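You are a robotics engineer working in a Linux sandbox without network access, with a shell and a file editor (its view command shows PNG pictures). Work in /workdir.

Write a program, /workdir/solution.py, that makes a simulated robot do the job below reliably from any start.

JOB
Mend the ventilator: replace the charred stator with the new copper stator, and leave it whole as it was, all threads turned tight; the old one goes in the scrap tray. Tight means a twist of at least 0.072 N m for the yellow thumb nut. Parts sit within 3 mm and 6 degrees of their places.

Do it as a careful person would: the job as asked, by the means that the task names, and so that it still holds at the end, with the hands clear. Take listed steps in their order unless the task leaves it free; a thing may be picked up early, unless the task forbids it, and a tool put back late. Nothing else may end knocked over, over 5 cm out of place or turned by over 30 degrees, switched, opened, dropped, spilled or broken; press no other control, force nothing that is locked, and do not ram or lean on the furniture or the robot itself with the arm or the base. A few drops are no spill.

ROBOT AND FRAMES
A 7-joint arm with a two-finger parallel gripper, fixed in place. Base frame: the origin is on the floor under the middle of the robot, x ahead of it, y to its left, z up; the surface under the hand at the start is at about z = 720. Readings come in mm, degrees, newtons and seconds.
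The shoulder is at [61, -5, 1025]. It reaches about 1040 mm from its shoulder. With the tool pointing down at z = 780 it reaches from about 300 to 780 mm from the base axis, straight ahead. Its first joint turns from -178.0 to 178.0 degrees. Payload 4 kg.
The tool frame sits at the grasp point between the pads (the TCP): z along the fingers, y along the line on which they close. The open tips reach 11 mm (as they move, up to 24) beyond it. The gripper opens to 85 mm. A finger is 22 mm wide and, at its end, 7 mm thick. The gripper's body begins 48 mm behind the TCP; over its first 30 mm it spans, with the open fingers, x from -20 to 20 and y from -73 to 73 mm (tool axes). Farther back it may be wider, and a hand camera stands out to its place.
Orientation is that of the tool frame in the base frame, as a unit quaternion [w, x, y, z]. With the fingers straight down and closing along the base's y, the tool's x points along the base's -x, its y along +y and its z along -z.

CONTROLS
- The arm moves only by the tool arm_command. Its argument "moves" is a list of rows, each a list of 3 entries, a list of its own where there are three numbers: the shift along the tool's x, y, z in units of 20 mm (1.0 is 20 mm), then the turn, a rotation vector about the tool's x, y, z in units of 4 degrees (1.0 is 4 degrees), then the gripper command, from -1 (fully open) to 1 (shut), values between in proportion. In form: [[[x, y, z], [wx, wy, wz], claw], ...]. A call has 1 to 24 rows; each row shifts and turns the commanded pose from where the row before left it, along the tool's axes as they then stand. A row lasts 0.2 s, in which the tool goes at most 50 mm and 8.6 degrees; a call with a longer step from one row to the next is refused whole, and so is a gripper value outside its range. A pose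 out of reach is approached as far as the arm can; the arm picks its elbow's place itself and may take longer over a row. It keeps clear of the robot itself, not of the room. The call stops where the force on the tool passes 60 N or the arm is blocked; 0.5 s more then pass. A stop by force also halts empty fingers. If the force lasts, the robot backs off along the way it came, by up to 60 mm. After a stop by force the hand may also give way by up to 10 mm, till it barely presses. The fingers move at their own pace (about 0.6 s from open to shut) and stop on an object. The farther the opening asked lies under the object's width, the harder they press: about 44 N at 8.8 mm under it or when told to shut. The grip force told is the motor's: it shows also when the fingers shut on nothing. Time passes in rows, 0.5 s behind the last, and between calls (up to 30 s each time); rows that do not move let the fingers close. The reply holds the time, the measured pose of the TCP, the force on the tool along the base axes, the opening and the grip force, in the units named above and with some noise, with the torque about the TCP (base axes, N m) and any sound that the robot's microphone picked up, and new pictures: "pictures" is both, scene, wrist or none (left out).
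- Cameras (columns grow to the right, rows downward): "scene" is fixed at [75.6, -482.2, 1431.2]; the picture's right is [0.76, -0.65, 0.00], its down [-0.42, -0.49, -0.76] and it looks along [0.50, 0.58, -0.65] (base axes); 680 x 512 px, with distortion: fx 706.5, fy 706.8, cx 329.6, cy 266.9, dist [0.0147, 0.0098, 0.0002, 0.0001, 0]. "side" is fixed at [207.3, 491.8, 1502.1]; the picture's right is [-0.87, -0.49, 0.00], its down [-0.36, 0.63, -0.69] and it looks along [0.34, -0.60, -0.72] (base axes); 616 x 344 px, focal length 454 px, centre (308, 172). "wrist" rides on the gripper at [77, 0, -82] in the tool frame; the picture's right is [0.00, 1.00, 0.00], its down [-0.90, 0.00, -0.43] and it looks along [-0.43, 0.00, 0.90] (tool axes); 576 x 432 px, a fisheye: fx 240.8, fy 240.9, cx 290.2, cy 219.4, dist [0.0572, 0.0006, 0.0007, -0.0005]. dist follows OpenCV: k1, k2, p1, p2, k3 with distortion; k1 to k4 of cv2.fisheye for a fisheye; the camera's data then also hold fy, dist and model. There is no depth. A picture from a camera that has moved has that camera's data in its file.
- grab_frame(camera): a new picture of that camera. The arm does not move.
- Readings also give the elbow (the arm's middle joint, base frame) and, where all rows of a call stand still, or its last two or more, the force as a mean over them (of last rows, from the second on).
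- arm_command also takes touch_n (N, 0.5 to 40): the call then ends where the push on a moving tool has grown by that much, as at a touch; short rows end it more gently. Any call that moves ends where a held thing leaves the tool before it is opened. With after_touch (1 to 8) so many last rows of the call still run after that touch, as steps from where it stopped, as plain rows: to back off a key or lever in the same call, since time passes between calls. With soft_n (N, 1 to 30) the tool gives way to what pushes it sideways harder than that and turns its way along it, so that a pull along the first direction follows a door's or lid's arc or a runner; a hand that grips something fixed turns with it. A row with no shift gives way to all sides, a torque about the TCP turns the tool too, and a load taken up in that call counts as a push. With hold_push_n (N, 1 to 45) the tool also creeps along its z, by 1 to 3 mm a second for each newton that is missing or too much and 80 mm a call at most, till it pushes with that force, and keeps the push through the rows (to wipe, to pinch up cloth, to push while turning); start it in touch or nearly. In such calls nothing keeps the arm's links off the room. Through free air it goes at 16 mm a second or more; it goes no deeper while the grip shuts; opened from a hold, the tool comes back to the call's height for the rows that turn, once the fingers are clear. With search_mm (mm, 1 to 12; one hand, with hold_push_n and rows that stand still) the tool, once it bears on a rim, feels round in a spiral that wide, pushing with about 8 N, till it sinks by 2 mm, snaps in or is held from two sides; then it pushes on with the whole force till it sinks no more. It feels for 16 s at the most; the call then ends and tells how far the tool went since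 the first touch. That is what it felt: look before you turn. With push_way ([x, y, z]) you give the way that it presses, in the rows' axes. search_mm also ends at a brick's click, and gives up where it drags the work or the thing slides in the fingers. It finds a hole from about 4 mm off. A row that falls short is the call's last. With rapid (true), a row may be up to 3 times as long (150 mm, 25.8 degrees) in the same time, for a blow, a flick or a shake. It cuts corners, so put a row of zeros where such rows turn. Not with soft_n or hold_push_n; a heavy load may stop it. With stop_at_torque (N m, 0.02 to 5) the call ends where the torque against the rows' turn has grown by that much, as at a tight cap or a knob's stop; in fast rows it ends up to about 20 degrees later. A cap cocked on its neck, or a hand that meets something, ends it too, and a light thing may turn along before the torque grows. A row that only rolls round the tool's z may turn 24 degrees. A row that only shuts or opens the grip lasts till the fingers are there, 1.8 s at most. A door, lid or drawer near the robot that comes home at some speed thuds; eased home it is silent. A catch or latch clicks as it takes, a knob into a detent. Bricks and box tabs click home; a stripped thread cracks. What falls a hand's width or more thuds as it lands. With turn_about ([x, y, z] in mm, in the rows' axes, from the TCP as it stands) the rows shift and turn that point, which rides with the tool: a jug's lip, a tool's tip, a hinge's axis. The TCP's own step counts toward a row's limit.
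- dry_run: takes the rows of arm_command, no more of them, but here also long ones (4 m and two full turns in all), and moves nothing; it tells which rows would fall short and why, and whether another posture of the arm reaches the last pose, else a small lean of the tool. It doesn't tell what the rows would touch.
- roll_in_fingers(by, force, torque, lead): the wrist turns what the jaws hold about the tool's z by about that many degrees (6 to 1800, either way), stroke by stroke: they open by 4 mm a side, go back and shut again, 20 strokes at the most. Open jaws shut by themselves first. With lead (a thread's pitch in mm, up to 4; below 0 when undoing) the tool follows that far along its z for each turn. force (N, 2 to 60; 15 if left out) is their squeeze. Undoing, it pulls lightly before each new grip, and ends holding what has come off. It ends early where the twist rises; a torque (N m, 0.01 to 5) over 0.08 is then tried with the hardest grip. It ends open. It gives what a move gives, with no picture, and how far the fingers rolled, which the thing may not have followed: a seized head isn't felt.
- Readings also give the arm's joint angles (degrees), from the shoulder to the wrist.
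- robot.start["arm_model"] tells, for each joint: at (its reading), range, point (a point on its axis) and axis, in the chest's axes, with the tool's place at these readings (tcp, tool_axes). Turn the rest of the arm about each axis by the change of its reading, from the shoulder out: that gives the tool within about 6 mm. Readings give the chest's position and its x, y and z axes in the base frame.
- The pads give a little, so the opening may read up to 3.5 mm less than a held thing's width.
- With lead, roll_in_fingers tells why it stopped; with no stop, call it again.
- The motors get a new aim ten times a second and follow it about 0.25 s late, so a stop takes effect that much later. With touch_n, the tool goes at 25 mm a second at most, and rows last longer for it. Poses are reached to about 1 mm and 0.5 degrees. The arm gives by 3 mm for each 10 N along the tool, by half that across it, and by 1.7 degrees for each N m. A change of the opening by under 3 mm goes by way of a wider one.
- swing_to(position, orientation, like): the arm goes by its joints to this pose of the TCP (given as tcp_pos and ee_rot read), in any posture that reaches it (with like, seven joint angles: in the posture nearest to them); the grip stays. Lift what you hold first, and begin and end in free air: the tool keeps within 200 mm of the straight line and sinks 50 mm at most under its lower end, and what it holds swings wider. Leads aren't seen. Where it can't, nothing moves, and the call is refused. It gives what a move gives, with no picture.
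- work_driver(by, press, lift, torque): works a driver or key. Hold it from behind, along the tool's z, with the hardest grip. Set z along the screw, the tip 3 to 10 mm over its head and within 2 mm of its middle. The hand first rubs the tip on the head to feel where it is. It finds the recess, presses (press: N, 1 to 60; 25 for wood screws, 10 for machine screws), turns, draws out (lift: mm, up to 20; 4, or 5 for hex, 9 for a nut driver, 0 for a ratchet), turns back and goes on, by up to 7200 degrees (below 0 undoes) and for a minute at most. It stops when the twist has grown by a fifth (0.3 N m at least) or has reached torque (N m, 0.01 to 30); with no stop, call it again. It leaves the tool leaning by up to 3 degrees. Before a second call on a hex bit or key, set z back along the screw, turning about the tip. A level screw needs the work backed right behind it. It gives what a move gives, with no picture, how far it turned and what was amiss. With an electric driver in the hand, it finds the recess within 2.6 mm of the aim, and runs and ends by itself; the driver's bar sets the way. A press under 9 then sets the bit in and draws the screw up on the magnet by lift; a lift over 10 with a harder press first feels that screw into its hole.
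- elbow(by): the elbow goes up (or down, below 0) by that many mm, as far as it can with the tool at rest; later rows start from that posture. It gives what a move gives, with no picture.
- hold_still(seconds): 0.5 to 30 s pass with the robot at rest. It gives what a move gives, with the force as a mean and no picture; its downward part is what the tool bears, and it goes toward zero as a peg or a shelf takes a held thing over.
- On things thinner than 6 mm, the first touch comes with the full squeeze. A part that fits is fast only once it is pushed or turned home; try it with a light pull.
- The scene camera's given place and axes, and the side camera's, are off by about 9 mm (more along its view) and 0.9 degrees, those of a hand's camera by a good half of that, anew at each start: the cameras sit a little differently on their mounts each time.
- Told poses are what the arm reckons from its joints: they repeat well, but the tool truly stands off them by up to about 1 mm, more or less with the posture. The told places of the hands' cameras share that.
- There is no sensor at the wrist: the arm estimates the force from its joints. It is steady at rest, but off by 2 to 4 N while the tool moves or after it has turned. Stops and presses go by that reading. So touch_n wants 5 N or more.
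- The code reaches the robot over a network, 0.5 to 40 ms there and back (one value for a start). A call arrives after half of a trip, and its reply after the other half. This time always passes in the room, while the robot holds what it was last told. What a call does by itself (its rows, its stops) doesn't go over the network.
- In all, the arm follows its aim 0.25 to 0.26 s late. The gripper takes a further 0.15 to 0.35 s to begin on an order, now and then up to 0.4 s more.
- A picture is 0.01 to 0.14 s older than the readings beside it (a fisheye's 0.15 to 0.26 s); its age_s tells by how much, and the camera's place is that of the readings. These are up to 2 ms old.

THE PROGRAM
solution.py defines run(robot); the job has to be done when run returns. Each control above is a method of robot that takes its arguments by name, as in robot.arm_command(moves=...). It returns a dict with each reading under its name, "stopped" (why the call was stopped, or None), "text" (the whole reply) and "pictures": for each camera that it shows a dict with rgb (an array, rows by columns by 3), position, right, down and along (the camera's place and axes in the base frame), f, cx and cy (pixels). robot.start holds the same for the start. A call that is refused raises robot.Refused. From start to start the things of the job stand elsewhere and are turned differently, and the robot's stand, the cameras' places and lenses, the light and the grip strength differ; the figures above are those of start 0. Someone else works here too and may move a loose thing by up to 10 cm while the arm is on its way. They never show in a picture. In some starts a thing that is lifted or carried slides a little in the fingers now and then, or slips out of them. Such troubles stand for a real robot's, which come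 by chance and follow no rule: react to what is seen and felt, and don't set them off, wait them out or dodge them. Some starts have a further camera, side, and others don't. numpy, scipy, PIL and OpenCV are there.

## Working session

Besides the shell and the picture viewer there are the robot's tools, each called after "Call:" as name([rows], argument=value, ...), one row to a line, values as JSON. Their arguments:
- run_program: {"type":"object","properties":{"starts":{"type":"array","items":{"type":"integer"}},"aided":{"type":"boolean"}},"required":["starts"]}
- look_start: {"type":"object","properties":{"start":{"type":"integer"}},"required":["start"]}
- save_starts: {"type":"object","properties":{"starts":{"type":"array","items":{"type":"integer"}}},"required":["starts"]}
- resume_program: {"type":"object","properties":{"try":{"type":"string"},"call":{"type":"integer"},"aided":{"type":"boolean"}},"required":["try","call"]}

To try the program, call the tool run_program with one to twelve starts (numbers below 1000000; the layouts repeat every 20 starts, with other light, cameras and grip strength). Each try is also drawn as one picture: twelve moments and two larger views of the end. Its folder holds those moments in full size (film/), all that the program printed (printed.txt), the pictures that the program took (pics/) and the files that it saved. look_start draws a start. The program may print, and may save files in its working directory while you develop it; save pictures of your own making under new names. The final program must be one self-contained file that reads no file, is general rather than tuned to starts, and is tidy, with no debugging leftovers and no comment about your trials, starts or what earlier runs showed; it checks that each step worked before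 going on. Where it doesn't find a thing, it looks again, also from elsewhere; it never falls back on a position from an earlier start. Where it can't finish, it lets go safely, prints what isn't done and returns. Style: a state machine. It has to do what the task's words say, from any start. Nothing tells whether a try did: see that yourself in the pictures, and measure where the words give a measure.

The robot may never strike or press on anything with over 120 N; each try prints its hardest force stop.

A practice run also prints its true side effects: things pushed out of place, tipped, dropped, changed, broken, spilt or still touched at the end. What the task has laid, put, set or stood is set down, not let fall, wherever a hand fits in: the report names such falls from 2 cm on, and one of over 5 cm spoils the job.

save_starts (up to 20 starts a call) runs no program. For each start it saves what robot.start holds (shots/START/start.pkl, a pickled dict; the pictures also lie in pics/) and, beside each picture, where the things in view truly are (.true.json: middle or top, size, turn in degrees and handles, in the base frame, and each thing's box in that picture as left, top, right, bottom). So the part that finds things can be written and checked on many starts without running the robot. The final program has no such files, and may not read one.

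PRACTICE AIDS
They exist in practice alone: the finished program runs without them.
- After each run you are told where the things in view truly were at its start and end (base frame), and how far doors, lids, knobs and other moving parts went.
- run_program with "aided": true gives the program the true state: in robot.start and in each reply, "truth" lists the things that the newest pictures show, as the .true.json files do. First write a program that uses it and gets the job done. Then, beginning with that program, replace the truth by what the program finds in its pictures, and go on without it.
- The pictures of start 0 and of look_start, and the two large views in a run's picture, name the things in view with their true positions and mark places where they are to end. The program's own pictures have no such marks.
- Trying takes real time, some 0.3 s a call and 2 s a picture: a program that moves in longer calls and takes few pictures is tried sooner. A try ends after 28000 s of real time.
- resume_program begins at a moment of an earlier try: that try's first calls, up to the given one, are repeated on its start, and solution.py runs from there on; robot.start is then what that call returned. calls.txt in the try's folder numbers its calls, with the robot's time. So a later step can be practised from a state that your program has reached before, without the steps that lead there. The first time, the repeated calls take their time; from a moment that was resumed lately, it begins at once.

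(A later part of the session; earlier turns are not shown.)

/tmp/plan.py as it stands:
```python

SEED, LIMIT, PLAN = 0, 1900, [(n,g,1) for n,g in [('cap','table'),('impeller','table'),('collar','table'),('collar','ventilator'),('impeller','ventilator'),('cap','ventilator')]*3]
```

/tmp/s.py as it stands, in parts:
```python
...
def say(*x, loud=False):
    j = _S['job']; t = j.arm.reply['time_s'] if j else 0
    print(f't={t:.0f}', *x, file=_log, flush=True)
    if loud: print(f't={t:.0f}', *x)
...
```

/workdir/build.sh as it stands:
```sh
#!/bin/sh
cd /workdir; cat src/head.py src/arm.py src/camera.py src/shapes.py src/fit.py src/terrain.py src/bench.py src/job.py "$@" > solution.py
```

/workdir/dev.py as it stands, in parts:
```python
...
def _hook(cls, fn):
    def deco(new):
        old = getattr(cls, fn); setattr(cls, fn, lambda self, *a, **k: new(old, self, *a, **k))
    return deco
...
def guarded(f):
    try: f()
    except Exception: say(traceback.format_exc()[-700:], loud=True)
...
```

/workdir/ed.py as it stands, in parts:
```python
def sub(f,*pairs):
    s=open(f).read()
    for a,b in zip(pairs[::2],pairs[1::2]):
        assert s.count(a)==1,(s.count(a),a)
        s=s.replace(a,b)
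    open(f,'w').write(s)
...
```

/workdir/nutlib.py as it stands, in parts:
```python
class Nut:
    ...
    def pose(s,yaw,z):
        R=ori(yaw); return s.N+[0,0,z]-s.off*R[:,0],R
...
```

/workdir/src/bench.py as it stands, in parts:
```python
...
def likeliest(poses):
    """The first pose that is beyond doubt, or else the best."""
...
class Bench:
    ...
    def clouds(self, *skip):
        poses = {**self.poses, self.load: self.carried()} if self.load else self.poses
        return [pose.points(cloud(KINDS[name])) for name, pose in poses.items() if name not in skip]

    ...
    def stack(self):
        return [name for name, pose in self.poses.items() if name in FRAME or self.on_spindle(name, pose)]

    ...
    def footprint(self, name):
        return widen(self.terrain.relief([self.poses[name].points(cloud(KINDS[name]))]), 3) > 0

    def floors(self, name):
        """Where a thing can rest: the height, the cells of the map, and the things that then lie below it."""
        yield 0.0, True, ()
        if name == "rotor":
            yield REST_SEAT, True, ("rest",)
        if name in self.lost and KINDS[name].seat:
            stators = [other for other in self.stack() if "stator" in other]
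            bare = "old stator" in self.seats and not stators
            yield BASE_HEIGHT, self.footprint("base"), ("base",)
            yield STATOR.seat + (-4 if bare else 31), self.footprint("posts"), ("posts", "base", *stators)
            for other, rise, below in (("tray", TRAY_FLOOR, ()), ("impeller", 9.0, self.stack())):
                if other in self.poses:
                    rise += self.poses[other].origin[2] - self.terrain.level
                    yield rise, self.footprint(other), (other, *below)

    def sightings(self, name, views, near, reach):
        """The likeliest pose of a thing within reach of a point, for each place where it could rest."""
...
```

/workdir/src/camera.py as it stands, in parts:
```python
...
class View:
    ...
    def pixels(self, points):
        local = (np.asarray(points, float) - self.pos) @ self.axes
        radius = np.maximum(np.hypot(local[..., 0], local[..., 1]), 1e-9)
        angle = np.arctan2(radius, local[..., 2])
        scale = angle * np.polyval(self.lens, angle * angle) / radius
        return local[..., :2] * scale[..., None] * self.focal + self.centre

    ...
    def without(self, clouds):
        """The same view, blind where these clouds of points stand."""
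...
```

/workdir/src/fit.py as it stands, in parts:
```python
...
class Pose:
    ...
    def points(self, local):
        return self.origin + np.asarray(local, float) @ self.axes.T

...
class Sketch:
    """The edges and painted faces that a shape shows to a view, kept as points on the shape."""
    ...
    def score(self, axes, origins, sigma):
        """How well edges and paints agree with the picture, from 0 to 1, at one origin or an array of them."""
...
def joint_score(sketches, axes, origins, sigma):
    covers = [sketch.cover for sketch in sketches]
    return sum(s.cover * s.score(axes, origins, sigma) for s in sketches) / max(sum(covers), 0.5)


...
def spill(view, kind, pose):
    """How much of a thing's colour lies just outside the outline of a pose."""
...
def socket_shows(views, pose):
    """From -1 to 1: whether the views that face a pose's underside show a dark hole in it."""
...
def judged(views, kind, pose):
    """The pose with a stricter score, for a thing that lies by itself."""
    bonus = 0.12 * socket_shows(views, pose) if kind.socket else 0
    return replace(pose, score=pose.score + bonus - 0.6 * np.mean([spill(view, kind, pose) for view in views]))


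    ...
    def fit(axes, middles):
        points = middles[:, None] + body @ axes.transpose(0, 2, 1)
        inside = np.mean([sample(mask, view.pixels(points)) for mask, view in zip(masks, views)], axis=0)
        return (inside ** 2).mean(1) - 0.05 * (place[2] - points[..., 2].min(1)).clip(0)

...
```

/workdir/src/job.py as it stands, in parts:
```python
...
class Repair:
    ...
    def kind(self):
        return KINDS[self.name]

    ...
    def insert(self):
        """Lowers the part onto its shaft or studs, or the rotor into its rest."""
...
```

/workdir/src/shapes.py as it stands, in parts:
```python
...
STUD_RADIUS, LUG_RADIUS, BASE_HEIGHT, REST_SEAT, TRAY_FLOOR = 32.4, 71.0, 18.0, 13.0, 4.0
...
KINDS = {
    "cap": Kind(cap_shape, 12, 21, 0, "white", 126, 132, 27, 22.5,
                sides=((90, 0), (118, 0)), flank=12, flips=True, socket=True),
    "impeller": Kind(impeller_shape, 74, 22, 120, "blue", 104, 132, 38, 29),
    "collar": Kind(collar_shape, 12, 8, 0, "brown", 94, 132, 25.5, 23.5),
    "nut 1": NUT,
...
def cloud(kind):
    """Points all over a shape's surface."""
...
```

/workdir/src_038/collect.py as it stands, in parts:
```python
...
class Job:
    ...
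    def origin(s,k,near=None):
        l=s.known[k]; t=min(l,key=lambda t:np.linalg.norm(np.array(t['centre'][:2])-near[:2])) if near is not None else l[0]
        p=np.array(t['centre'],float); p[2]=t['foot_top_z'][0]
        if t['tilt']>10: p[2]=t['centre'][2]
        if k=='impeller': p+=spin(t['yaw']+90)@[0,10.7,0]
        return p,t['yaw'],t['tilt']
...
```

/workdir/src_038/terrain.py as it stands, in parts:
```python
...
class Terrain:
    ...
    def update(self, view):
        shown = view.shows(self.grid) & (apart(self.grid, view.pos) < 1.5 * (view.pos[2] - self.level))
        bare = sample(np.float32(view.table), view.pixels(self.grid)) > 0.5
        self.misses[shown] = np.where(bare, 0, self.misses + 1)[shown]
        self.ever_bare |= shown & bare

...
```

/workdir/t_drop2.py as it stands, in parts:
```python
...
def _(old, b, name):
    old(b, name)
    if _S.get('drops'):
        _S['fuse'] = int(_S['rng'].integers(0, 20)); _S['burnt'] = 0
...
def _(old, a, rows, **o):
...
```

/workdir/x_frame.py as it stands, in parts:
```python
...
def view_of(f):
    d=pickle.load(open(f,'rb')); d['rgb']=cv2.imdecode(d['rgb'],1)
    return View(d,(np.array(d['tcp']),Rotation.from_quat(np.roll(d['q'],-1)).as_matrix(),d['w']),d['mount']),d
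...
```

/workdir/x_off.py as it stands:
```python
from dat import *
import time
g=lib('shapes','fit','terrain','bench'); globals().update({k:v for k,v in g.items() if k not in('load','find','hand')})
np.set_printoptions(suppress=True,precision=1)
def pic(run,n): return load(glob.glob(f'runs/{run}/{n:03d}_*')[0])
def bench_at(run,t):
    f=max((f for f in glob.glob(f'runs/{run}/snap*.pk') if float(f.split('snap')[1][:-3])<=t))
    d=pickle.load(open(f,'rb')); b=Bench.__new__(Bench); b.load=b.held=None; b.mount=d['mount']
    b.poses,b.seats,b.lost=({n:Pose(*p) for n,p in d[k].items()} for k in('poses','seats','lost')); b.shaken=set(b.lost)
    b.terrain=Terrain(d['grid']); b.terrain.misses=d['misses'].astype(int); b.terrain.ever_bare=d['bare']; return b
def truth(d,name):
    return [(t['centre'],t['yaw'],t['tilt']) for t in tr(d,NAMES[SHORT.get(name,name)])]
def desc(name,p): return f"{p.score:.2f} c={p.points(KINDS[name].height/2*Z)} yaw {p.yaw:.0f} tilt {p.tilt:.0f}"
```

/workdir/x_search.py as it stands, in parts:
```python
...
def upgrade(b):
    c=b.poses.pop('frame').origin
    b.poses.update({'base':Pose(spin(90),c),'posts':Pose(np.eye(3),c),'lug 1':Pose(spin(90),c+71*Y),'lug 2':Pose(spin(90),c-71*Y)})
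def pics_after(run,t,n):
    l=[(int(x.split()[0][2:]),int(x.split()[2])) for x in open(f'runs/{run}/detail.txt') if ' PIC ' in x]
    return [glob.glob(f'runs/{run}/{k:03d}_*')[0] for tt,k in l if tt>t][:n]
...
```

```bash
cd /workdir && cat src/camera.py src/terrain.py; cat t_drop2.py mkdrop2.sh dev.py lg.sh
```

```text
# ---------------------------------------------------------------- pictures

# Each paint's red and blue cast against the table's, how far these may stray, and its range of brightness (logs).
PAINTS = {
    "white": (0.25, -0.03, 0.10, -1.3, 1.0),
    "steel": (0.22, -0.01, 0.09, -1.1, 0.5),
    "soot": (0.31, -0.04, 0.10, -2.0, -0.7),
    "shadow": (0.15, 0.00, 0.50, -3.0, -1.0),
    "brass": (0.38, -0.35, 0.18, -1.5, 0.5),
    "brown": (0.51, -0.17, 0.15, -1.6, 0.0),
    "copper": (0.62, -0.30, 0.22, -1.3, 0.3),
    "wood": (0.48, -0.37, 0.12, -1.0, 0.4),
    "yellow": (0.42, -0.78, 0.30, -1.6, 0.5),
    "red": (1.10, -0.07, 0.40, -1.3, 0.3),
    "green": (0.08, -0.10, 0.10, -1.5, 0.0),
    "blue": (-0.34, 0.29, 0.26, -1.0, 0.7),
}


def sample(image, pixels):
    """Bilinear look-up at an array of (column, row) pairs; zero outside the picture."""
    flat = np.float32(pixels).reshape(-1, 2)
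    padded = np.pad(flat, ((0, 1000 - len(flat) % 1000), (0, 0))).reshape(-1, 1000, 2)
    found = cv2.remap(image, padded, None, cv2.INTER_LINEAR).reshape(-1, *image.shape[2:])
    return found[:len(flat)].reshape(pixels.shape[:-1] + image.shape[2:])


def smooth(image, sigma):
    return cv2.GaussianBlur(np.float32(image), (0, 0), sigma)


def ground_grid(centre, half, step, z):
    span = np.arange(-half, half + step / 2, step)
    x, y = np.meshgrid(centre[0] + span, centre[1] + span, indexing="ij")
    return np.stack([x, y, np.full_like(x, z)], -1)


class View:
    """A picture of the hand camera: its geometry, and its colours measured against those of the table."""

    def __init__(self, picture, hand, mount):
        self.hand = hand  # TCP, tool axes and opening
        self.told_pos = np.array(picture["position"], float)
        self.told_axes = Rotation.from_matrix(
            np.array([picture["right"], picture["down"], picture["along"]], float).T).as_matrix()
        self.focal = np.array([picture["f"], picture["fy"]])
        self.centre = np.array([picture["cx"], picture["cy"]])
        self.lens = np.r_[np.array(picture["dist"])[::-1], 1.0]
        self.remount(mount)

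        light = np.log(np.float32(picture["rgb"]) + 12)
        colour = np.dstack([light.mean(2), light[..., 0] - light[..., 1], light[..., 2] - light[..., 1]])
        soft = smooth(colour, 1.5)
        teal = (soft[..., 0] > 3.9) & (soft[..., 1] < -0.08) & (soft[..., 1] > -0.7) & (np.abs(soft[..., 2]) < 0.25)
        self.colour = colour - (np.median(soft[teal], axis=0) if teal.any() else np.float32([4.9, -0.3, 0.0]))
        self.soft = smooth(self.colour, 1.0)
        self.table = (np.hypot(self.soft[..., 1], 1.4 * self.soft[..., 2]) < 0.13) & (self.soft[..., 0] > -1.0)
        levels = np.exp(self.colour @ np.float32([[1, 1, 1], [2, -1, -1], [-1, -1, 2]] / np.array([[1], [3], [3]])))
        self.contrast = np.dstack([levels.mean(2), 1.6 * (levels[..., 0] - levels[..., 1]),
                                   1.4 * (levels[..., 2] - levels[..., 1])])
        self.blind = np.zeros(self.table.shape, np.uint8)
        self.edge_maps, self.paint_maps = {}, {}

    def remount(self, mount):
        """Applies the camera's shift (mm) and turn (degrees) on its mount."""
        self.pos = self.told_pos + self.told_axes @ mount[:3]
        self.axes = self.told_axes @ Rotation.from_rotvec(mount[3:], degrees=True).as_matrix()

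    def pixels(self, points):
        local = (np.asarray(points, float) - self.pos) @ self.axes
        radius = np.maximum(np.hypot(local[..., 0], local[..., 1]), 1e-9)
        angle = np.arctan2(radius, local[..., 2])
        scale = angle * np.polyval(self.lens, angle * angle) / radius
        return local[..., :2] * scale[..., None] * self.focal + self.centre

    def rays(self, pixels):
        plane = (np.asarray(pixels, float) - self.centre) / self.focal
        angle = radius = np.maximum(np.hypot(plane[..., 0], plane[..., 1]), 1e-9)
        for _ in range(6):
            angle = radius / np.polyval(self.lens, angle * angle)
        sideways = plane * (np.sin(angle) / radius)[..., None]
        return np.concatenate([sideways, np.cos(angle)[..., None]], -1) @ self.axes.T

    def on_level(self, pixels, z):
        rays = self.rays(pixels)
        return self.pos + rays * ((z - self.pos[2]) / rays[..., 2])[..., None]

    def without(self, clouds):
        """The same view, blind where these clouds of points stand."""
        view = copy.copy(self)
        view.blind = self.blind.copy()
        for points in clouds:
            outline = cv2.convexHull(np.int32(np.clip(self.pixels(points), -2000, 2000).round()))
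            cv2.fillConvexPoly(view.blind, outline, 255)
            cv2.polylines(view.blind, [outline], True, 255, 3)
        return view

    def shows(self, points):
        """True for the points that lie in the picture, not in a blind area and not behind the gripper."""
        pixels = self.pixels(points)
        seen = (np.linalg.norm(pixels - self.centre, axis=-1) < 265) & (pixels[..., 1] > 2) & (pixels[..., 1] < 380)
        seen &= sample(self.blind, pixels) < 128
        tcp, axes, width = self.hand
        eye, tips, half = (self.pos - tcp) @ axes, tip_reach(width), width / 2
        towards = (points - self.pos) @ axes + 1e-9
        for side, (depth, inner, outer, end) in itertools.product(
                (1, -1), ((12, -1.5, 9, tips + 1), (13, 4, 26, tips - 8), (20, -half, 40, -30))):
            low = (np.array([-depth, side * (half + inner), -120]) - eye) / towards
            high = (np.array([depth, side * (half + outer), end]) - eye) / towards
            seen &= np.minimum(low, high).max(-1) > np.minimum(np.maximum(low, high).min(-1), 1)
        return seen

    def paint(self, name):
        """How much each pixel looks like a paint, from 0 to 1."""
        if name not in self.paint_maps:
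            red, blue, stray, dark, bright = PAINTS[name]
            off = ((self.soft[..., 1] - red) ** 2 + (self.soft[..., 2] - blue) ** 2) / stray ** 2
            beyond = np.maximum(between(self.soft[..., 0], dark, bright), 0) / 0.2
            self.paint_maps[name] = np.float32(1 / (1 + off * off + beyond * beyond))
        return self.paint_maps[name]

    def edges(self, sigma):
        """The colour gradients' structure tensor (xx, xy, yy) at one scale."""
        if sigma not in self.edge_maps:
            rows, columns = np.gradient(smooth(self.contrast, sigma), axis=(0, 1))
            tensor = np.dstack([(columns * columns).sum(2), (columns * rows).sum(2), (rows * rows).sum(2)])
            self.edge_maps[sigma] = np.float32(tensor * (1 + sigma * sigma))
        return self.edge_maps[sigma]


def match_speckles(first, second, grid, patch, reach):
    """Pairs of table points at which two flattened pictures show the same speckles."""
    pairs, spacing = [], grid[1, 0, 0] - grid[0, 0, 0]
    places = range(patch + reach, len(grid) - patch - reach, patch)
    for i, j in itertools.product(places, places):
        window = np.s_[i - patch:i + patch + 1, j - patch:j + patch + 1]
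        if min(first[1][window].mean(), second[1][window].mean()) < 0.8:
            continue
        around = np.s_[i - patch - reach:i + patch + reach + 1, j - patch - reach:j + patch + reach + 1]
        fit = cv2.matchTemplate(second[0][around], first[0][window], cv2.TM_CCOEFF_NORMED)
        _, best, _, (b, a) = cv2.minMaxLoc(fit)
        if best > 0.5 and 0 < a < 2 * reach and 0 < b < 2 * reach:
            before, after = fit[[a - 1, a], [b, b - 1]], fit[[a + 1, a], [b, b + 1]]
            shift = np.array([a, b]) - reach + 0.5 * (before - after) / (before + after - 2 * best - 1e-9)
            pairs.append((grid[i, j], grid[i, j] + np.r_[shift * spacing, 0]))
    return np.array(pairs)


def calibrate(views, centre, table):
    """Finds how the hand camera sits on its mount, by making all views agree on the table's speckles."""
    mount = np.zeros(6)
    for spacing, reach, patch in ((1.2, 24, 22), (0.7, 7, 26), (0.7, 4, 26)):
        grid, flat = ground_grid(centre, 260, spacing, table), []
        for view in views:
            view.remount(mount)
            pixels = view.pixels(grid)
            clean = sample(np.float32(cv2.erode(np.uint8(view.table), np.ones((5, 5)))), pixels) > 0.99
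            clean = np.float32(clean & (np.linalg.norm(pixels - view.centre, axis=-1) < 230))
            shade = sample(np.ascontiguousarray(view.colour[..., 0]), pixels)
            wide = smooth(shade * clean, 5 / spacing) / (smooth(clean, 5 / spacing) + 1e-6)
            flat.append(((smooth(shade, 1 / spacing) - wide) * clean, clean))
        links = []
        for i, j in itertools.combinations(range(len(views)), 2):
            pairs = match_speckles(flat[i], flat[j], grid, patch, reach)
            if len(pairs):
                links.append((views[i], views[i].pixels(pairs[:, 0]), views[j], views[j].pixels(pairs[:, 1])))
        if len(links) < 3:
            raise Setback("the table shows too little to calibrate the hand camera")

        def misfit(trial):
            for view in views:
                view.remount(trial)
            return np.concatenate([(one.on_level(here, table) - other.on_level(there, table))[:, :2].ravel()
                                   for one, here, other, there in links])

        mount = least_squares(misfit, mount, loss="soft_l1", f_scale=0.4).x
    errors = np.abs(misfit(mount))
    if len(errors) < 100 or np.median(errors) > 1.0:
        raise Setback("the hand camera's views do not agree")
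    return mount


# ---------------------------------------------------------------- what stands on the table


def widen(image, cells):
    return cv2.dilate(np.float32(image), cv2.getStructuringElement(cv2.MORPH_ELLIPSE, (2 * cells + 1,) * 2))


@functools.cache
def hand_cloud(width):
    """Points all over the hand, its camera and the wrist, in tool axes."""
    half, tips = width / 2, tip_reach(width)
    boxes = [((-11, half, -25), (11, half + 8, tips)), ((-13, half + 4, -50), (13, min(half + 26, 73), tips - 24)),
             ((-20, 0, -80), (20, 73, -38)), ((40, 0, -120), (103, 26, -57))]
    points = [point for box in boxes
              for point in itertools.product(*(np.linspace(a, b, int((b - a) / 12) + 2) for a, b in zip(*box)))]
    points += [(radius * np.cos(angle), radius * np.sin(angle), z) for angle in np.linspace(0, np.pi, 12)
               for radius, z in [(30, -78)] + [(47, z) for z in range(-78, -360, -15)]]
    return np.concatenate([points, np.array(points) * [1, -1, 1]])


class Terrain:
    """A map of the table: where the pictures last showed it bare, and how high things stand on it."""
    CELL = 5.0

    def __init__(self, centre):
        self.level = centre[2]
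        self.grid = ground_grid(centre, 500, self.CELL, self.level)
        self.misses = np.full(self.grid.shape[:2], 2)  # pictures in a row that did not show the cell bare
        self.ever_bare = np.zeros(self.misses.shape, bool)

    def cells(self, points):
        index = np.rint((points[..., :2] - self.grid[0, 0, :2]) / self.CELL).astype(int).clip(0, len(self.grid) - 1)
        return index[..., 0], index[..., 1]

    def update(self, view):
        shown = view.shows(self.grid) & (apart(self.grid, view.pos) < 1.5 * (view.pos[2] - self.level))
        bare = sample(np.float32(view.table), view.pixels(self.grid)) > 0.5
        self.misses[shown] = np.where(bare, 0, self.misses + 1)[shown]
        self.ever_bare |= shown & bare

    def vacate(self, points):
        self.misses[widen(self.relief([points]), 3) > 0] = 0

    def confined(self, view, area):
        """The view, blind where it does not look towards an area of the table."""
        view = copy.copy(view)
        pixels = np.stack(np.meshgrid(*map(np.arange, view.blind.shape[::-1])), -1)
        view.blind = np.where(area[self.cells(view.on_level(pixels, self.level))], view.blind, np.uint8(255))
        return view

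    def top(self):
        """The cells within the table's outline."""
        solid = cv2.morphologyEx(np.uint8(self.ever_bare), cv2.MORPH_OPEN, np.ones((5, 5)))
        outlines = cv2.findContours(solid, cv2.RETR_EXTERNAL, cv2.CHAIN_APPROX_SIMPLE)[0]
        if not outlines:
            raise Setback("the table is not in sight")
        corners = cv2.boxPoints(cv2.minAreaRect(max(outlines, key=cv2.contourArea)))
        return cv2.fillConvexPoly(np.zeros_like(solid), np.int32(corners.round()), 1) > 0

    def relief(self, clouds):
        relief = np.zeros(self.misses.shape, np.float32)
        for points in clouds:
            np.maximum.at(relief, self.cells(points), points[:, 2] - self.level)
        return relief

    def strangers(self, clouds):
        """The heights of what the clouds do not explain. Anything large is taken for a leaning, tall sheet."""
        blocked = (self.misses >= 2) & (widen(self.relief(clouds), 3) == 0)
        blocked = cv2.morphologyEx(np.uint8(blocked), cv2.MORPH_OPEN, np.ones((2, 2)))
        core = (cv2.blur(np.float32(blocked), (31, 31)) > 0.8) & self.top()
        filled = cv2.morphologyEx(blocked, cv2.MORPH_CLOSE, np.ones((9, 9)))
        large = cv2.dilate(np.uint8(core), np.ones((27, 27))) * filled > 0
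        rows = np.arange(len(large))[:, None]
        depth = (rows - np.maximum.accumulate(np.where(large, 0, rows), axis=0)) * self.CELL
        return np.where(large, np.minimum(30 + 2.8 * depth, 280), 40.0 * blocked) * self.top()

    def floor(self, heights, hand, body):
        """The lowest height of the TCP at which a body that moves with the hand clears everything."""
        points = body @ hand.axes.T
        return self.level + (heights[self.cells(hand.pos + points)] - points[:, 2]).max()




@_hook(Bench, 'take')
def _(old, b, name):
    old(b, name)
    if _S.get('drops'):
        _S['fuse'] = int(_S['rng'].integers(0, 20)); _S['burnt'] = 0
@_hook(Arm, 'send')
def _(old, a, rows, **o):
    if _S.get('fuse') is None or not a.carries or _S['state'] == 'lift' or set(o) - {'pictures', 'touch_n'}: return old(a, rows, **o)
    if 'touch_n' in o or (_S['burnt'] > 8 and len(rows) < 5): rows, o, _S['fuse'] = a.still_rows(3), {}, 0
    if _S['fuse'] >= len(rows):
        _S['fuse'] -= len(rows); _S['burnt'] += len(rows); return old(a, rows, **o)
    k, _S['fuse'] = _S['fuse'], None; _S['drops'] -= 1
    w = min(a.gripped + 12, 85); a.gripped = 0.0
    rows = rows[:k] + [[r[0], r[1], claw_for(w)] for r in rows[k:k + 4]] + [[STILL, STILL, claw_for(w)]] * 2
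    a.aim = replace(a.aim, width=w); old(a, rows); a.resync()
    a.send(a.still_rows(2), pictures='scene')
    j = _S['job']; say('DROPPED', j.steps[0], a.pos - j.bench.centre, [(np.array(t['centre']) - j.bench.centre, t['tilt']) for t in a.reply.get('truth', []) if t['name'] == _N[j.name]])
    raise Setback('dropped')
def run(robot):
    _S['rng'] = np.random.default_rng(int(robot.start['pictures']['wrist']['rgb'].sum()) + SEED)
    j = _S['job'] = Repair(robot); j.withdraw = lambda: State.END; b = j.bench; dead = set()
    survey = j.survey; j.survey = lambda: State.LOCATE if j.surveyed else survey()
    import io
    for name, goal, drops in PLAN:
        t = j.arm.reply['time_s']
        if name in dead or t > LIMIT or len(dead) > 1: continue
        j.steps = [(name, goal)]; j.rounds.clear(); b.vain_searches.clear(); _S.update(drops=drops, fuse=None)
        with contextlib.redirect_stdout(io.StringIO()) as out: guarded(j.run)
        if 'Traceback' in out.getvalue() or 'File' in out.getvalue(): print(out.getvalue()[-700:])
        if b.load: b.put(b.carried())
        if j.steps: dead.add(name)
        if drops or j.steps: say('RESULT', name, goal, 'ok' if not j.steps else 'FAILED ' + j.trouble, sum(j.rounds.values()), f"{j.arm.reply['time_s'] - t:.0f}s", loud=bool(j.steps))
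#!/bin/sh
# usage: mkdrop2.sh SEED LIMIT PLAN   (PLAN: python list of (name, goal, drops))
printf "\nSEED, LIMIT, PLAN = %s, %s, %s\n" "$1" "$2" "$3" > /tmp/plan.py
./build.sh dev.py && cat /tmp/plan.py t_drop2.py >> solution.py && python3 -m py_compile solution.py


# ---- development hooks
import pickle, time, traceback
cv2.setNumThreads(1)
np.set_printoptions(suppress=True, precision=1, linewidth=200)
_log = open('detail.txt', 'w'); _S = dict(n=0, truth=None, job=None, all={})
_N = {'cap':'white nose cap','impeller':'blue impeller','collar':'brown oil collar','nut 1':'yellow thumb nut','nut 2':'yellow thumb nut','bridge':'bearing bridge','rotor':'small rotor','old stator':'charred stator','new stator':'copper stator','rest':'rotor rest','tray':'scrap tray'}
def say(*x, loud=False):
    j = _S['job']; t = j.arm.reply['time_s'] if j else 0
    print(f't={t:.0f}', *x, file=_log, flush=True)
    if loud: print(f't={t:.0f}', *x)
def _err(name, pose):
    l = [t for t in _S['all'].get(_N.get(name), [])]
    if not l: return ''
    t = min(l, key=lambda t: apart(np.array(t['centre']), pose.origin)); k = KINDS[name]
    if t['tilt'] > 10: return f"TRUE tilt {t['tilt']} c {t['centre']}"
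    p = np.array(t['centre'], float); p[2] = np.mean(t['foot_top_z']) - k.height / 2
    if name == 'impeller': p += spin(t['yaw'] + 90) @ [0, 10.7, 0]
    y = t['yaw'] + (45 if name == 'bridge' or 'stator' in name else 0)
    return f"ERR {pose.origin - p} {wrap(pose.yaw - y, k.period) if k.period else 0:.1f}"
def _hook(cls, fn):
    def deco(new):
        old = getattr(cls, fn); setattr(cls, fn, lambda self, *a, **k: new(old, self, *a, **k))
    return deco
@_hook(Arm, 'send')
def _(old, a, rows, **o):
    try: return old(a, rows, **o)
    finally:
        r = a.reply; h = [l for l in r['text'].split('\n') if 'heard' in l or 'went since' in l]
        if r.get('truth') and 'pictures' in o:
            _S['truth'] = r['truth']
            for n in set(t['name'] for t in r['truth']): _S['all'][n] = [t for t in r['truth'] if t['name'] == n]
        print(f"   t={r['time_s']:.0f} n={len(rows)} p={a.pos} e={a.pos-a.aim.pos} y={a.aim.yaw:.1f} pi={a.aim.pitch:.0f} F={r['force']} w={r['grip_width']} gf={r['grasp_force']} j={np.round(r['joint angles']).astype(int)}", [k[:6] for k in o], (r['stopped'] or '')[:70], h or '', file=_log, flush=True)
@_hook(Bench, 'look')
def _(old, b):
    v = old(b); a = b.arm; j = _S['job']
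    d = dict(a.reply['pictures']['wrist']); d.update(tcp=a.reply['tcp_pos'], q=a.reply['ee_rot'], truth=a.reply.get('truth'), w=a.width, mount=b.mount, poses={n: (p.axes, p.origin.copy()) for n, p in b.poses.items()})
    d['rgb'] = cv2.imencode('.png', d['rgb'])[1]
    tag = (j.name.replace(' ', '') if j.steps else 'end') + '_' + _S.get('state', '')
    pickle.dump(d, open(f"{_S['n']:03d}_{tag}.pkl", 'wb')); say('PIC', _S['n'], tag); _S['n'] += 1
    return v
@_hook(Bench, 'recognise')
def _(old, b, name, views, guess):
    t = time.process_time(); p = old(b, name, views, guess)
    say('SEE', name, 'spindle' if b.on_spindle(name, guess) else 'free', f'{p.score:.2f}', p.origin, f'yaw {p.yaw:.1f} tilt {p.tilt:.0f} d', p.origin - guess.origin, _err(name, p), f'cpu {time.process_time()-t:.1f}', loud=p.score < SEEN); return p
@_hook(Bench, 'search')
def _(old, b, name):
    for p in old(b, name):
        say('SPOT', name, f'{p.score:.2f}', p.origin - b.centre, f'yaw {p.yaw:.0f} tilt {p.tilt:.0f}', _err(name, p)); yield p
@_hook(Bench, 'inspect')
def _(old, b, name):
    t = time.process_time(); ok = old(b, name); p = b.poses[name]
    say('INSPECT', name, ok, f'{p.score:.2f}', p.points(KINDS[name].height / 2 * Z), f'yaw {p.yaw:.0f} tilt {p.tilt:.0f}', _err(name, p), f'cpu {time.process_time()-t:.1f}'); return ok
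@_hook(Arm, 'swing')
def _(old, a, p):
    old(a, p); say('SWING', np.round(a.reply['joint angles']))
@_hook(Arm, 'can_follow')
def _(old, a, path):
    ok = old(a, path); h = path[-1]; say('DRY', ok, h.pos, f'turn {h.yaw - a.bearing(h.pos):.0f} pitch {h.pitch:.0f}'); return ok
@_hook(Bench, 'survey')
def _(old, b):
    old(b); say('SURVEY', b.centre, f"base {b.poses['base'].yaw:.0f}", 'mount', np.round(b.mount, 2).tolist(), _err('impeller', b.seats['impeller']))
@_hook(Bench, 'gauge')
def _(old, b):
    c = b.centre.copy(); old(b); say('GAUGE', b.centre, b.centre - c, f"{b.seats['bridge'].yaw:.2f}", _err('bridge', b.seats['bridge']))
@_hook(Repair, 'held_as_taken')
def _(old, j):
    h = j.bench.held; ok = old(j); g = j.bench.held
    say('HELD', j.name, ok, h.origin, g.origin - h.origin, f'{wrap(g.yaw - h.yaw):.1f}', _S.get('fit'), _err(j.name, j.bench.carried()), loud=not ok); return ok
_bf = best_fit
def best_fit(v, k, poses, *a):
    p = _bf(v, k, poses, *a); _S['fit'] = f'{p.score:.2f} {p.origin - poses[0].origin}'; return p
@_hook(Repair, 'sink_to')
def _(old, j, z):
    ok = old(j, z); say('SINK', j.name, ok, f'{j.arm.pos[2] - z:.1f}', loud=not ok); return ok
for _n in ('height', 'wrench', 'follows_pull'):
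    def _w(old, n, *a, _n=_n):
        r = old(n, *a); say('NUT', _n, round(float(r), 2)); return r
    _hook(Nut, _n)(_w)
for _s in State:
    def _w(old, j, _s=_s):
        _S['state'] = _s.name.lower(); say('STATE', _s.name, j.steps[:1], j.rounds[j.steps[0]] if j.steps else '')
        try: return old(j)
        except Setback as e:
            say('SETBACK', _s.name, j.steps[:1], e, 'at', j.arm.pos - (j.bench.centre if j.bench.poses else 0), loud=True); raise
    if _s is not State.END: _hook(Repair, _s.name.lower())(_w)
def _flat(d): return {n: (p.axes, p.origin.copy()) for n, p in d.items()}
@_hook(Repair, 'locate')
def _(old, j):
    b = j.bench; T = b.terrain
    pickle.dump(dict(mount=b.mount, poses=_flat(b.poses), seats=_flat(b.seats), lost=_flat(b.lost), grid=T.grid[100, 100], misses=T.misses.clip(0, 9).astype('u1'), bare=T.ever_bare, steps=j.steps, placed=j.placed,
                     tops={n: v.seated_top for n, v in j.nuts.items()}, strength=j.arm.strength, yaw=j.arm.aim.yaw, width=j.arm.aim.width), open(f"snap{j.arm.reply['time_s']:06.1f}.pk", 'wb'))
    return old(j)
def restore(robot, f):
    robot.start.setdefault('arm_model', pickle.load(open('/workdir/shots/0/start.pkl', 'rb'))['arm_model'])
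    d = pickle.load(open(f, 'rb')); j = _S['job'] = Repair(robot); b = j.bench
    b.mount = d['mount']; b.poses, b.seats, b.lost = ({n: Pose(*p) for n, p in d[k].items()} for k in ('poses', 'seats', 'lost'))
    b.terrain = Terrain(d['grid']); b.terrain.misses = d['misses'].astype(int); b.terrain.ever_bare = d['bare']
    j.steps, j.placed, j.surveyed = d['steps'], d['placed'], True
    j.arm.strength, j.arm.aim.yaw, j.arm.aim.width = d['strength'], d['yaw'], d['width']; j.arm.resync()
    for n, top in d['tops'].items():
        j.nuts[n] = Nut(b, n)
        if top: j.nuts[n].top = j.nuts[n].seated_top = top
    b.survey = lambda: None
    return j
def guarded(f):
    try: f()
    except Exception: say(traceback.format_exc()[-700:], loud=True)
def run(robot):
    _S['job'] = Repair(robot); guarded(_S['job'].run)
#!/bin/sh
# lg.sh RUN t0 t1 maxlines
grep -v "^   \|PIC\|DRY\|SWING\|STATE RECOVER\|STATE LOCATE\|STATE LIFT" runs/$1/detail.txt | awk -v a=$2 -v b=$3 '{t=substr($1,3)+0; if(t>=a&&t<=b)print}' | sed "s/  */ /g; s/[(),']//g; s/ cpu.*//; s/array//g; s/ d \[[^]]*\]//" | cut -c1-125 | head -${4:-30}; echo
```

```bash
cd /workdir && cat x_search.py x_frame.py | head -120
```

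```text
from x_frame import *
import multiprocessing as mp, sys
def upgrade(b):
    c=b.poses.pop('frame').origin
    b.poses.update({'base':Pose(spin(90),c),'posts':Pose(np.eye(3),c),'lug 1':Pose(spin(90),c+71*Y),'lug 2':Pose(spin(90),c-71*Y)})
def pics_after(run,t,n):
    l=[(int(x.split()[0][2:]),int(x.split()[2])) for x in open(f'runs/{run}/detail.txt') if ' PIC ' in x]
    return [glob.glob(f'runs/{run}/{k:03d}_*')[0] for tt,k in l if tt>t][:n]
def one(a):
    cv2.setNumThreads(1)
    run,t,name=a; run=f'040_start{run}'; b=bench_at(run,t+5); upgrade(b)
    vd=[view_of(f) for f in pics_after(run,t,3)]; vs=[v for v,d in vd]
    for v in vs: b.terrain.update(v.without(b.clouds()))
    true=[(np.round(np.array(c)-b.centre),tl) for v,d in vd for c,y,tl in truth(d,name)][-1:]
    out=f'{run[-3:]} {t} {name} true {true}'.replace('array',''); rej=[]; t0=time.process_time()
    for _ in range(2):
        p=likeliest(b.sightings(name,[v.without(rej) for v in vs],b.lost[name].origin,170))
        out+=f' | {p.score:.2f} {np.round(p.points(KINDS[name].height/2*Z)-b.centre)} t{p.tilt:.0f}'
        if p.score<0.26: break
        rej.append(p.points(cloud(KINDS[name])))
    return ' '.join((out+f' {time.process_time()-t0:.0f}s').split())
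if __name__=='__main__':
    C=[(400,73,'cap'),(401,681,'cap'),(401,579,'cap'),(401,1785,'cap'),(403,331,'impeller'),(403,506,'cap'),(406,214,'collar'),(406,708,'impeller'),(409,65,'cap'),(409,924,'impeller'),(409,1444,'impeller'),(411,158,'impeller'),(411,491,'cap'),(403,270,'collar')]
    print('\n'.join(mp.Pool(2).map(one,C,1)))
from x_off import *
def view_of(f):
    d=pickle.load(open(f,'rb')); d['rgb']=cv2.imdecode(d['rgb'],1)
    return View(d,(np.array(d['tcp']),Rotation.from_quat(np.roll(d['q'],-1)).as_matrix(),d['w']),d['mount']),d
if __name__=='__main__':
    fs=[glob.glob('runs/034_start203/*newstator_insert.pkl')[0]]+sorted(glob.glob('runs/034_start203/*nut1_locate.pkl'))[:2]
    rows=[]
    for z in (2,26):
        row=[]
        for f in fs:
            v,d=view_of(f); c=d['poses']['frame'][1]
            g=ground_grid(c,100,0.45,c[2]+z); im=sample(d['rgb'],v.pixels(g)).copy(); im=(255*(im/255.)**0.6).astype('u1')
            for k in range(-100,101,20):
                p=int((k+100)/0.45); cv2.line(im,(p,0),(p,6),(255,0,0),1); cv2.line(im,(0,p),(6,p),(255,0,0),1)
                for m in range(-100,101,20): cv2.circle(im,(p,int((m+100)/0.45)),1,(255,0,0),-1)
            cv2.putText(im,f'z={z} cam {np.round(v.pos-c)}',(10,20),0,0.5,(255,255,0),1); row.append(im)
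        rows.append(np.hstack(row))
    cv2.imwrite('v/a.png',np.vstack(rows)[:,:,::-1])
```

```bash
cd /workdir && cat > /tmp/x.py <<'E'
import sys; sys.path.insert(0,'/workdir')
from x_search import *
rows=[]
for run,t,name in ((411,491,'cap'),(401,681,'cap')):
    run=f'040_start{run}'; b=bench_at(run,t+5); upgrade(b)
    vd=[view_of(f) for f in pics_after(run,t,3)]; vs=[v for v,d in vd]
    for v in vs: b.terrain.update(v.without(b.clouds()))
    rej=[]
    if '401' in run:
        p=likeliest(b.sightings(name,vs,b.lost[name].origin,170)); rej.append(p.points(cloud(KINDS[name])))
    p=likeliest(b.sightings(name,[v.without(rej) for v in vs],b.lost[name].origin,170))
    print(p.score,p.origin-b.centre,p.tilt)
    row=[]
    for v,d in vd:
        w=v.without(b.clouds()+rej); sk=Sketch(w,KINDS[name],p); print(round(sk.cover,2), sk.score(p.axes,p.origin,0.9))
        im=d['rgb'].copy(); im[w.blind>0]=im[w.blind>0]*0.7
        c=np.int32(v.pixels(p.origin)).clip(50,[520,380]); k=4
        im=cv2.resize(im[c[1]-50:c[1]+50,c[0]-50:c[0]+50],None,fx=k,fy=k,interpolation=cv2.INTER_CUBIC)
        for q in v.pixels(p.points(sk.edge_points)): cv2.circle(im,tuple(np.int32((q-c+50.5)*k).tolist()),1,(255,0,0),-1)
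        row.append(im)
    rows.append(np.hstack(row))
cv2.imwrite('v/a.png',np.vstack(rows)[:,:,::-1])
E
timeout 400 python3 /tmp/x.py
```

```text
0.4034361556985506 [  7.9 -67.2  16.4] 118.00000000000001
0.0 0.0
0.0 0.0
0.0 0.0
0.46172985753664586 [ 4.6 63.5 27.5] 61.999999999999986
0.06 0.0
0.0 0.0
0.28 0.04838350202213787
```

View /workdir/v/a.png

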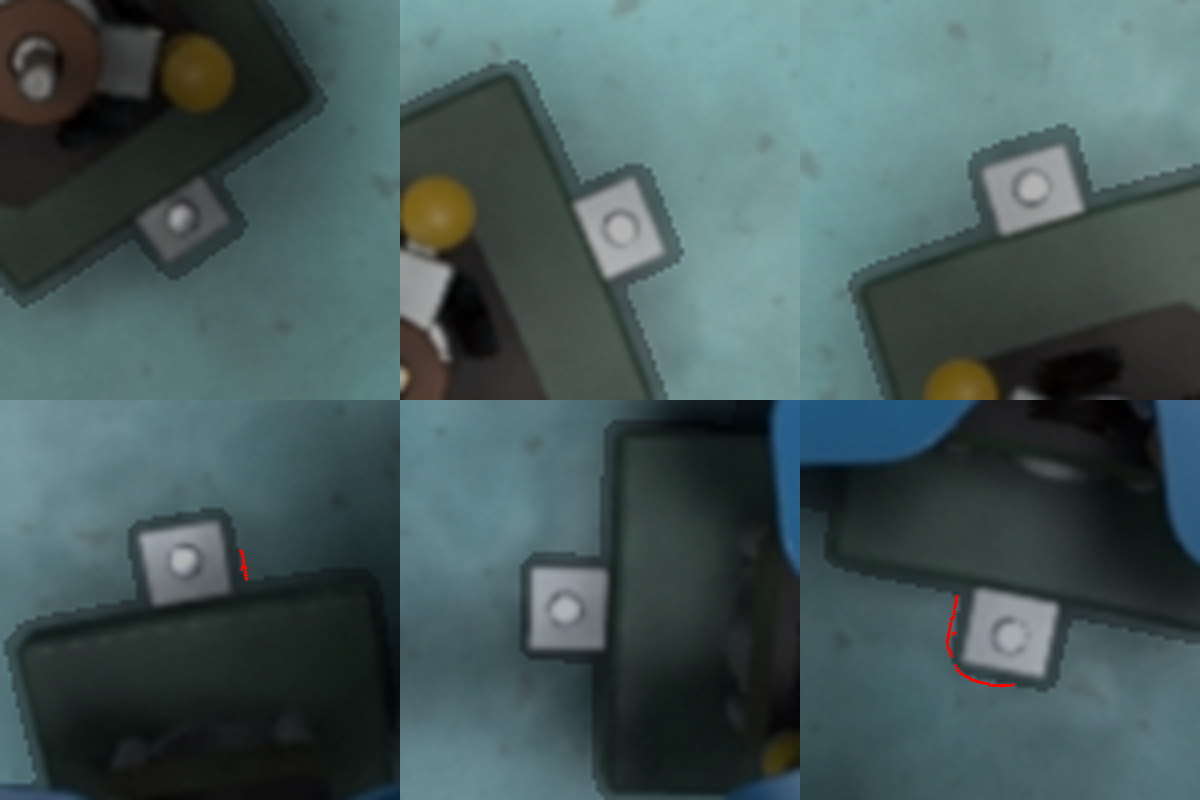

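```bash
cd /workdir && cat > /tmp/e.py <<'E'
import sys; sys.path.insert(0,'/workdir')
from ed import *
sub('src/fit.py','''    bonus = 0.12 * socket_shows(views, pose) if kind.socket else 0
    return replace(pose, score=pose.score + bonus - 0.6 * np.mean([spill(view, kind, pose) for view in views]))
''','''    score = joint_score([Sketch(view, kind, pose) for view in views], pose.axes, pose.origin, 0.9)
    bonus = 0.12 * socket_shows(views, pose) if kind.socket else 0
    return replace(pose, score=score + bonus - 0.6 * np.mean([spill(view, kind, pose) for view in views]))
''')
sub('src/bench.py','''            for other, rise, below in (("tray", TRAY_FLOOR, ()), ("impeller", 9.0, self.stack())):
                if other in self.poses:
                    rise += self.poses[other].origin[2] - self.terrain.level
                    yield rise, self.footprint(other), (other, *below)
''','''            for other, rise in (("tray", TRAY_FLOOR), ("impeller", 9.0)):
                if other in self.poses:
                    rise += self.poses[other].origin[2] - self.terrain.level
                    yield rise, self.footprint(other), self.stack() if other in self.stack() else (other,)
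''')
sub('t_drop2.py','''def _(old, a, rows, **o):
    if _S.get('fuse')''','''def _(old, a, rows, **o):
    if a.reply['time_s'] > _S.get('until', 1e9): raise _Timeout()
    if _S.get('fuse')''')
sub('t_drop2.py','''@_hook(Bench, 'take')''','''class _Timeout(BaseException): pass
@_hook(Bench, 'take')''')
sub('t_drop2.py','''        with contextlib.redirect_stdout(io.StringIO()) as out: guarded(j.run)
''','''        _S['until'] = t + (520 if 'nut' in name else 400)
        try:
            with contextlib.redirect_stdout(io.StringIO()) as out: guarded(j.run)
        except _Timeout:
            say('RESULT', name, goal, 'TIMEOUT ' + j.trouble, sum(j.rounds.values()), loud=True); return
''')
E
python3 /tmp/e.py && ./build.sh && cat x_off.py | head -30 && timeout 560 python3 x_search.py
```

```text
from dat import *
import time
g=lib('shapes','fit','terrain','bench'); globals().update({k:v for k,v in g.items() if k not in('load','find','hand')})
np.set_printoptions(suppress=True,precision=1)
def pic(run,n): return load(glob.glob(f'runs/{run}/{n:03d}_*')[0])
def bench_at(run,t):
    f=max((f for f in glob.glob(f'runs/{run}/snap*.pk') if float(f.split('snap')[1][:-3])<=t))
    d=pickle.load(open(f,'rb')); b=Bench.__new__(Bench); b.load=b.held=None; b.mount=d['mount']
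    b.poses,b.seats,b.lost=({n:Pose(*p) for n,p in d[k].items()} for k in('poses','seats','lost')); b.shaken=set(b.lost)
    b.terrain=Terrain(d['grid']); b.terrain.misses=d['misses'].astype(int); b.terrain.ever_bare=d['bare']; return b
def truth(d,name):
    return [(t['centre'],t['yaw'],t['tilt']) for t in tr(d,NAMES[SHORT.get(name,name)])]
def desc(name,p): return f"{p.score:.2f} c={p.points(KINDS[name].height/2*Z)} yaw {p.yaw:.0f} tilt {p.tilt:.0f}"
400 73 cap true [(([ 52., 320., 13.]), 118)] | 0.23 [-193. 190. 11.] t118 32s
401 681 cap true [(([ -0., -0., 137.]), 0)] | 0.73 [ 0. 0. 136.] t0 | 0.12 [78. 76. 28.] t0 47s
401 579 cap true [(([-12., -99., 10.]), 0)] | 0.73 [-12. -99. 10.] t0 | 0.16 [61. 0. 15.] t90 35s
401 1785 cap true [(([ -0., -0., 138.]), 0)] | 0.64 [ 0. 0. 138.] t0 | 0.24 [114. 104. 18.] t62 38s
403 331 impeller true [(([ -21., -103., 18.]), 18)] | 0.32 [-20. -94. 11.] t0 | 0.03 [ 0. 0. 133.] t0 10s
403 506 cap true [(([ -4., 1., 139.]), 22)] | 0.31 [ 0. 0. 149.] t0 | 0.35 [ -4. 0. 123.] t180 55s
406 214 collar true [(([-0., 0., 99.]), 0)] | 0.68 [ 0. 0. 99.] t0 | 0.06 [ 91. -184. 8.] t0 2s
406 708 impeller true [(([ -5., 103., 20.]), 16)] | 0.31 [ 5. 104. 11.] t0 | 0.00 [ 0. 0. 101.] t0 12s
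409 65 cap true [(([ -0., -43., 122.]), 13)] | 0.60 [ 0. -43. 124.] t0 | 0.13 [ 25. -26. 124.] t118 87s
409 924 impeller true [(([ -34., -122., 17.]), 15)] | 0.44 [ -30. -109. 11.] t0 | 0.04 [-12. -73. 29.] t0 5s
409 1444 impeller true [(([ -14., -102., 18.]), 18)] | 0.47 [-11. -89. 11.] t0 | 0.04 [-26. -11. 29.] t0 7s
411 158 impeller true [(([31., 88., 23.]), 17)] | 0.39 [26. 95. 11.] t0 | 0.00 [-500. -500. -693.] t0 4s
411 491 cap true [(([ 8., -327., 11.]), 90)] | 0.10 [ 96. 124. 42.] t0 45s
403 270 collar true [(([ 70., -82., 4.]), 0)] | 0.67 [ 69. -82. 4.] t0 | 0.06 [ 7. -13. 73.] t0 5s
```

```bash
cd /workdir && ./mkdrop2.sh 1 450 "[('cap','table',1),('impeller','table',1),('collar','table',1),('collar','ventilator',0),('impeller','ventilator',1),('cap','ventilator',1)]"
```

```text
(no output)
```

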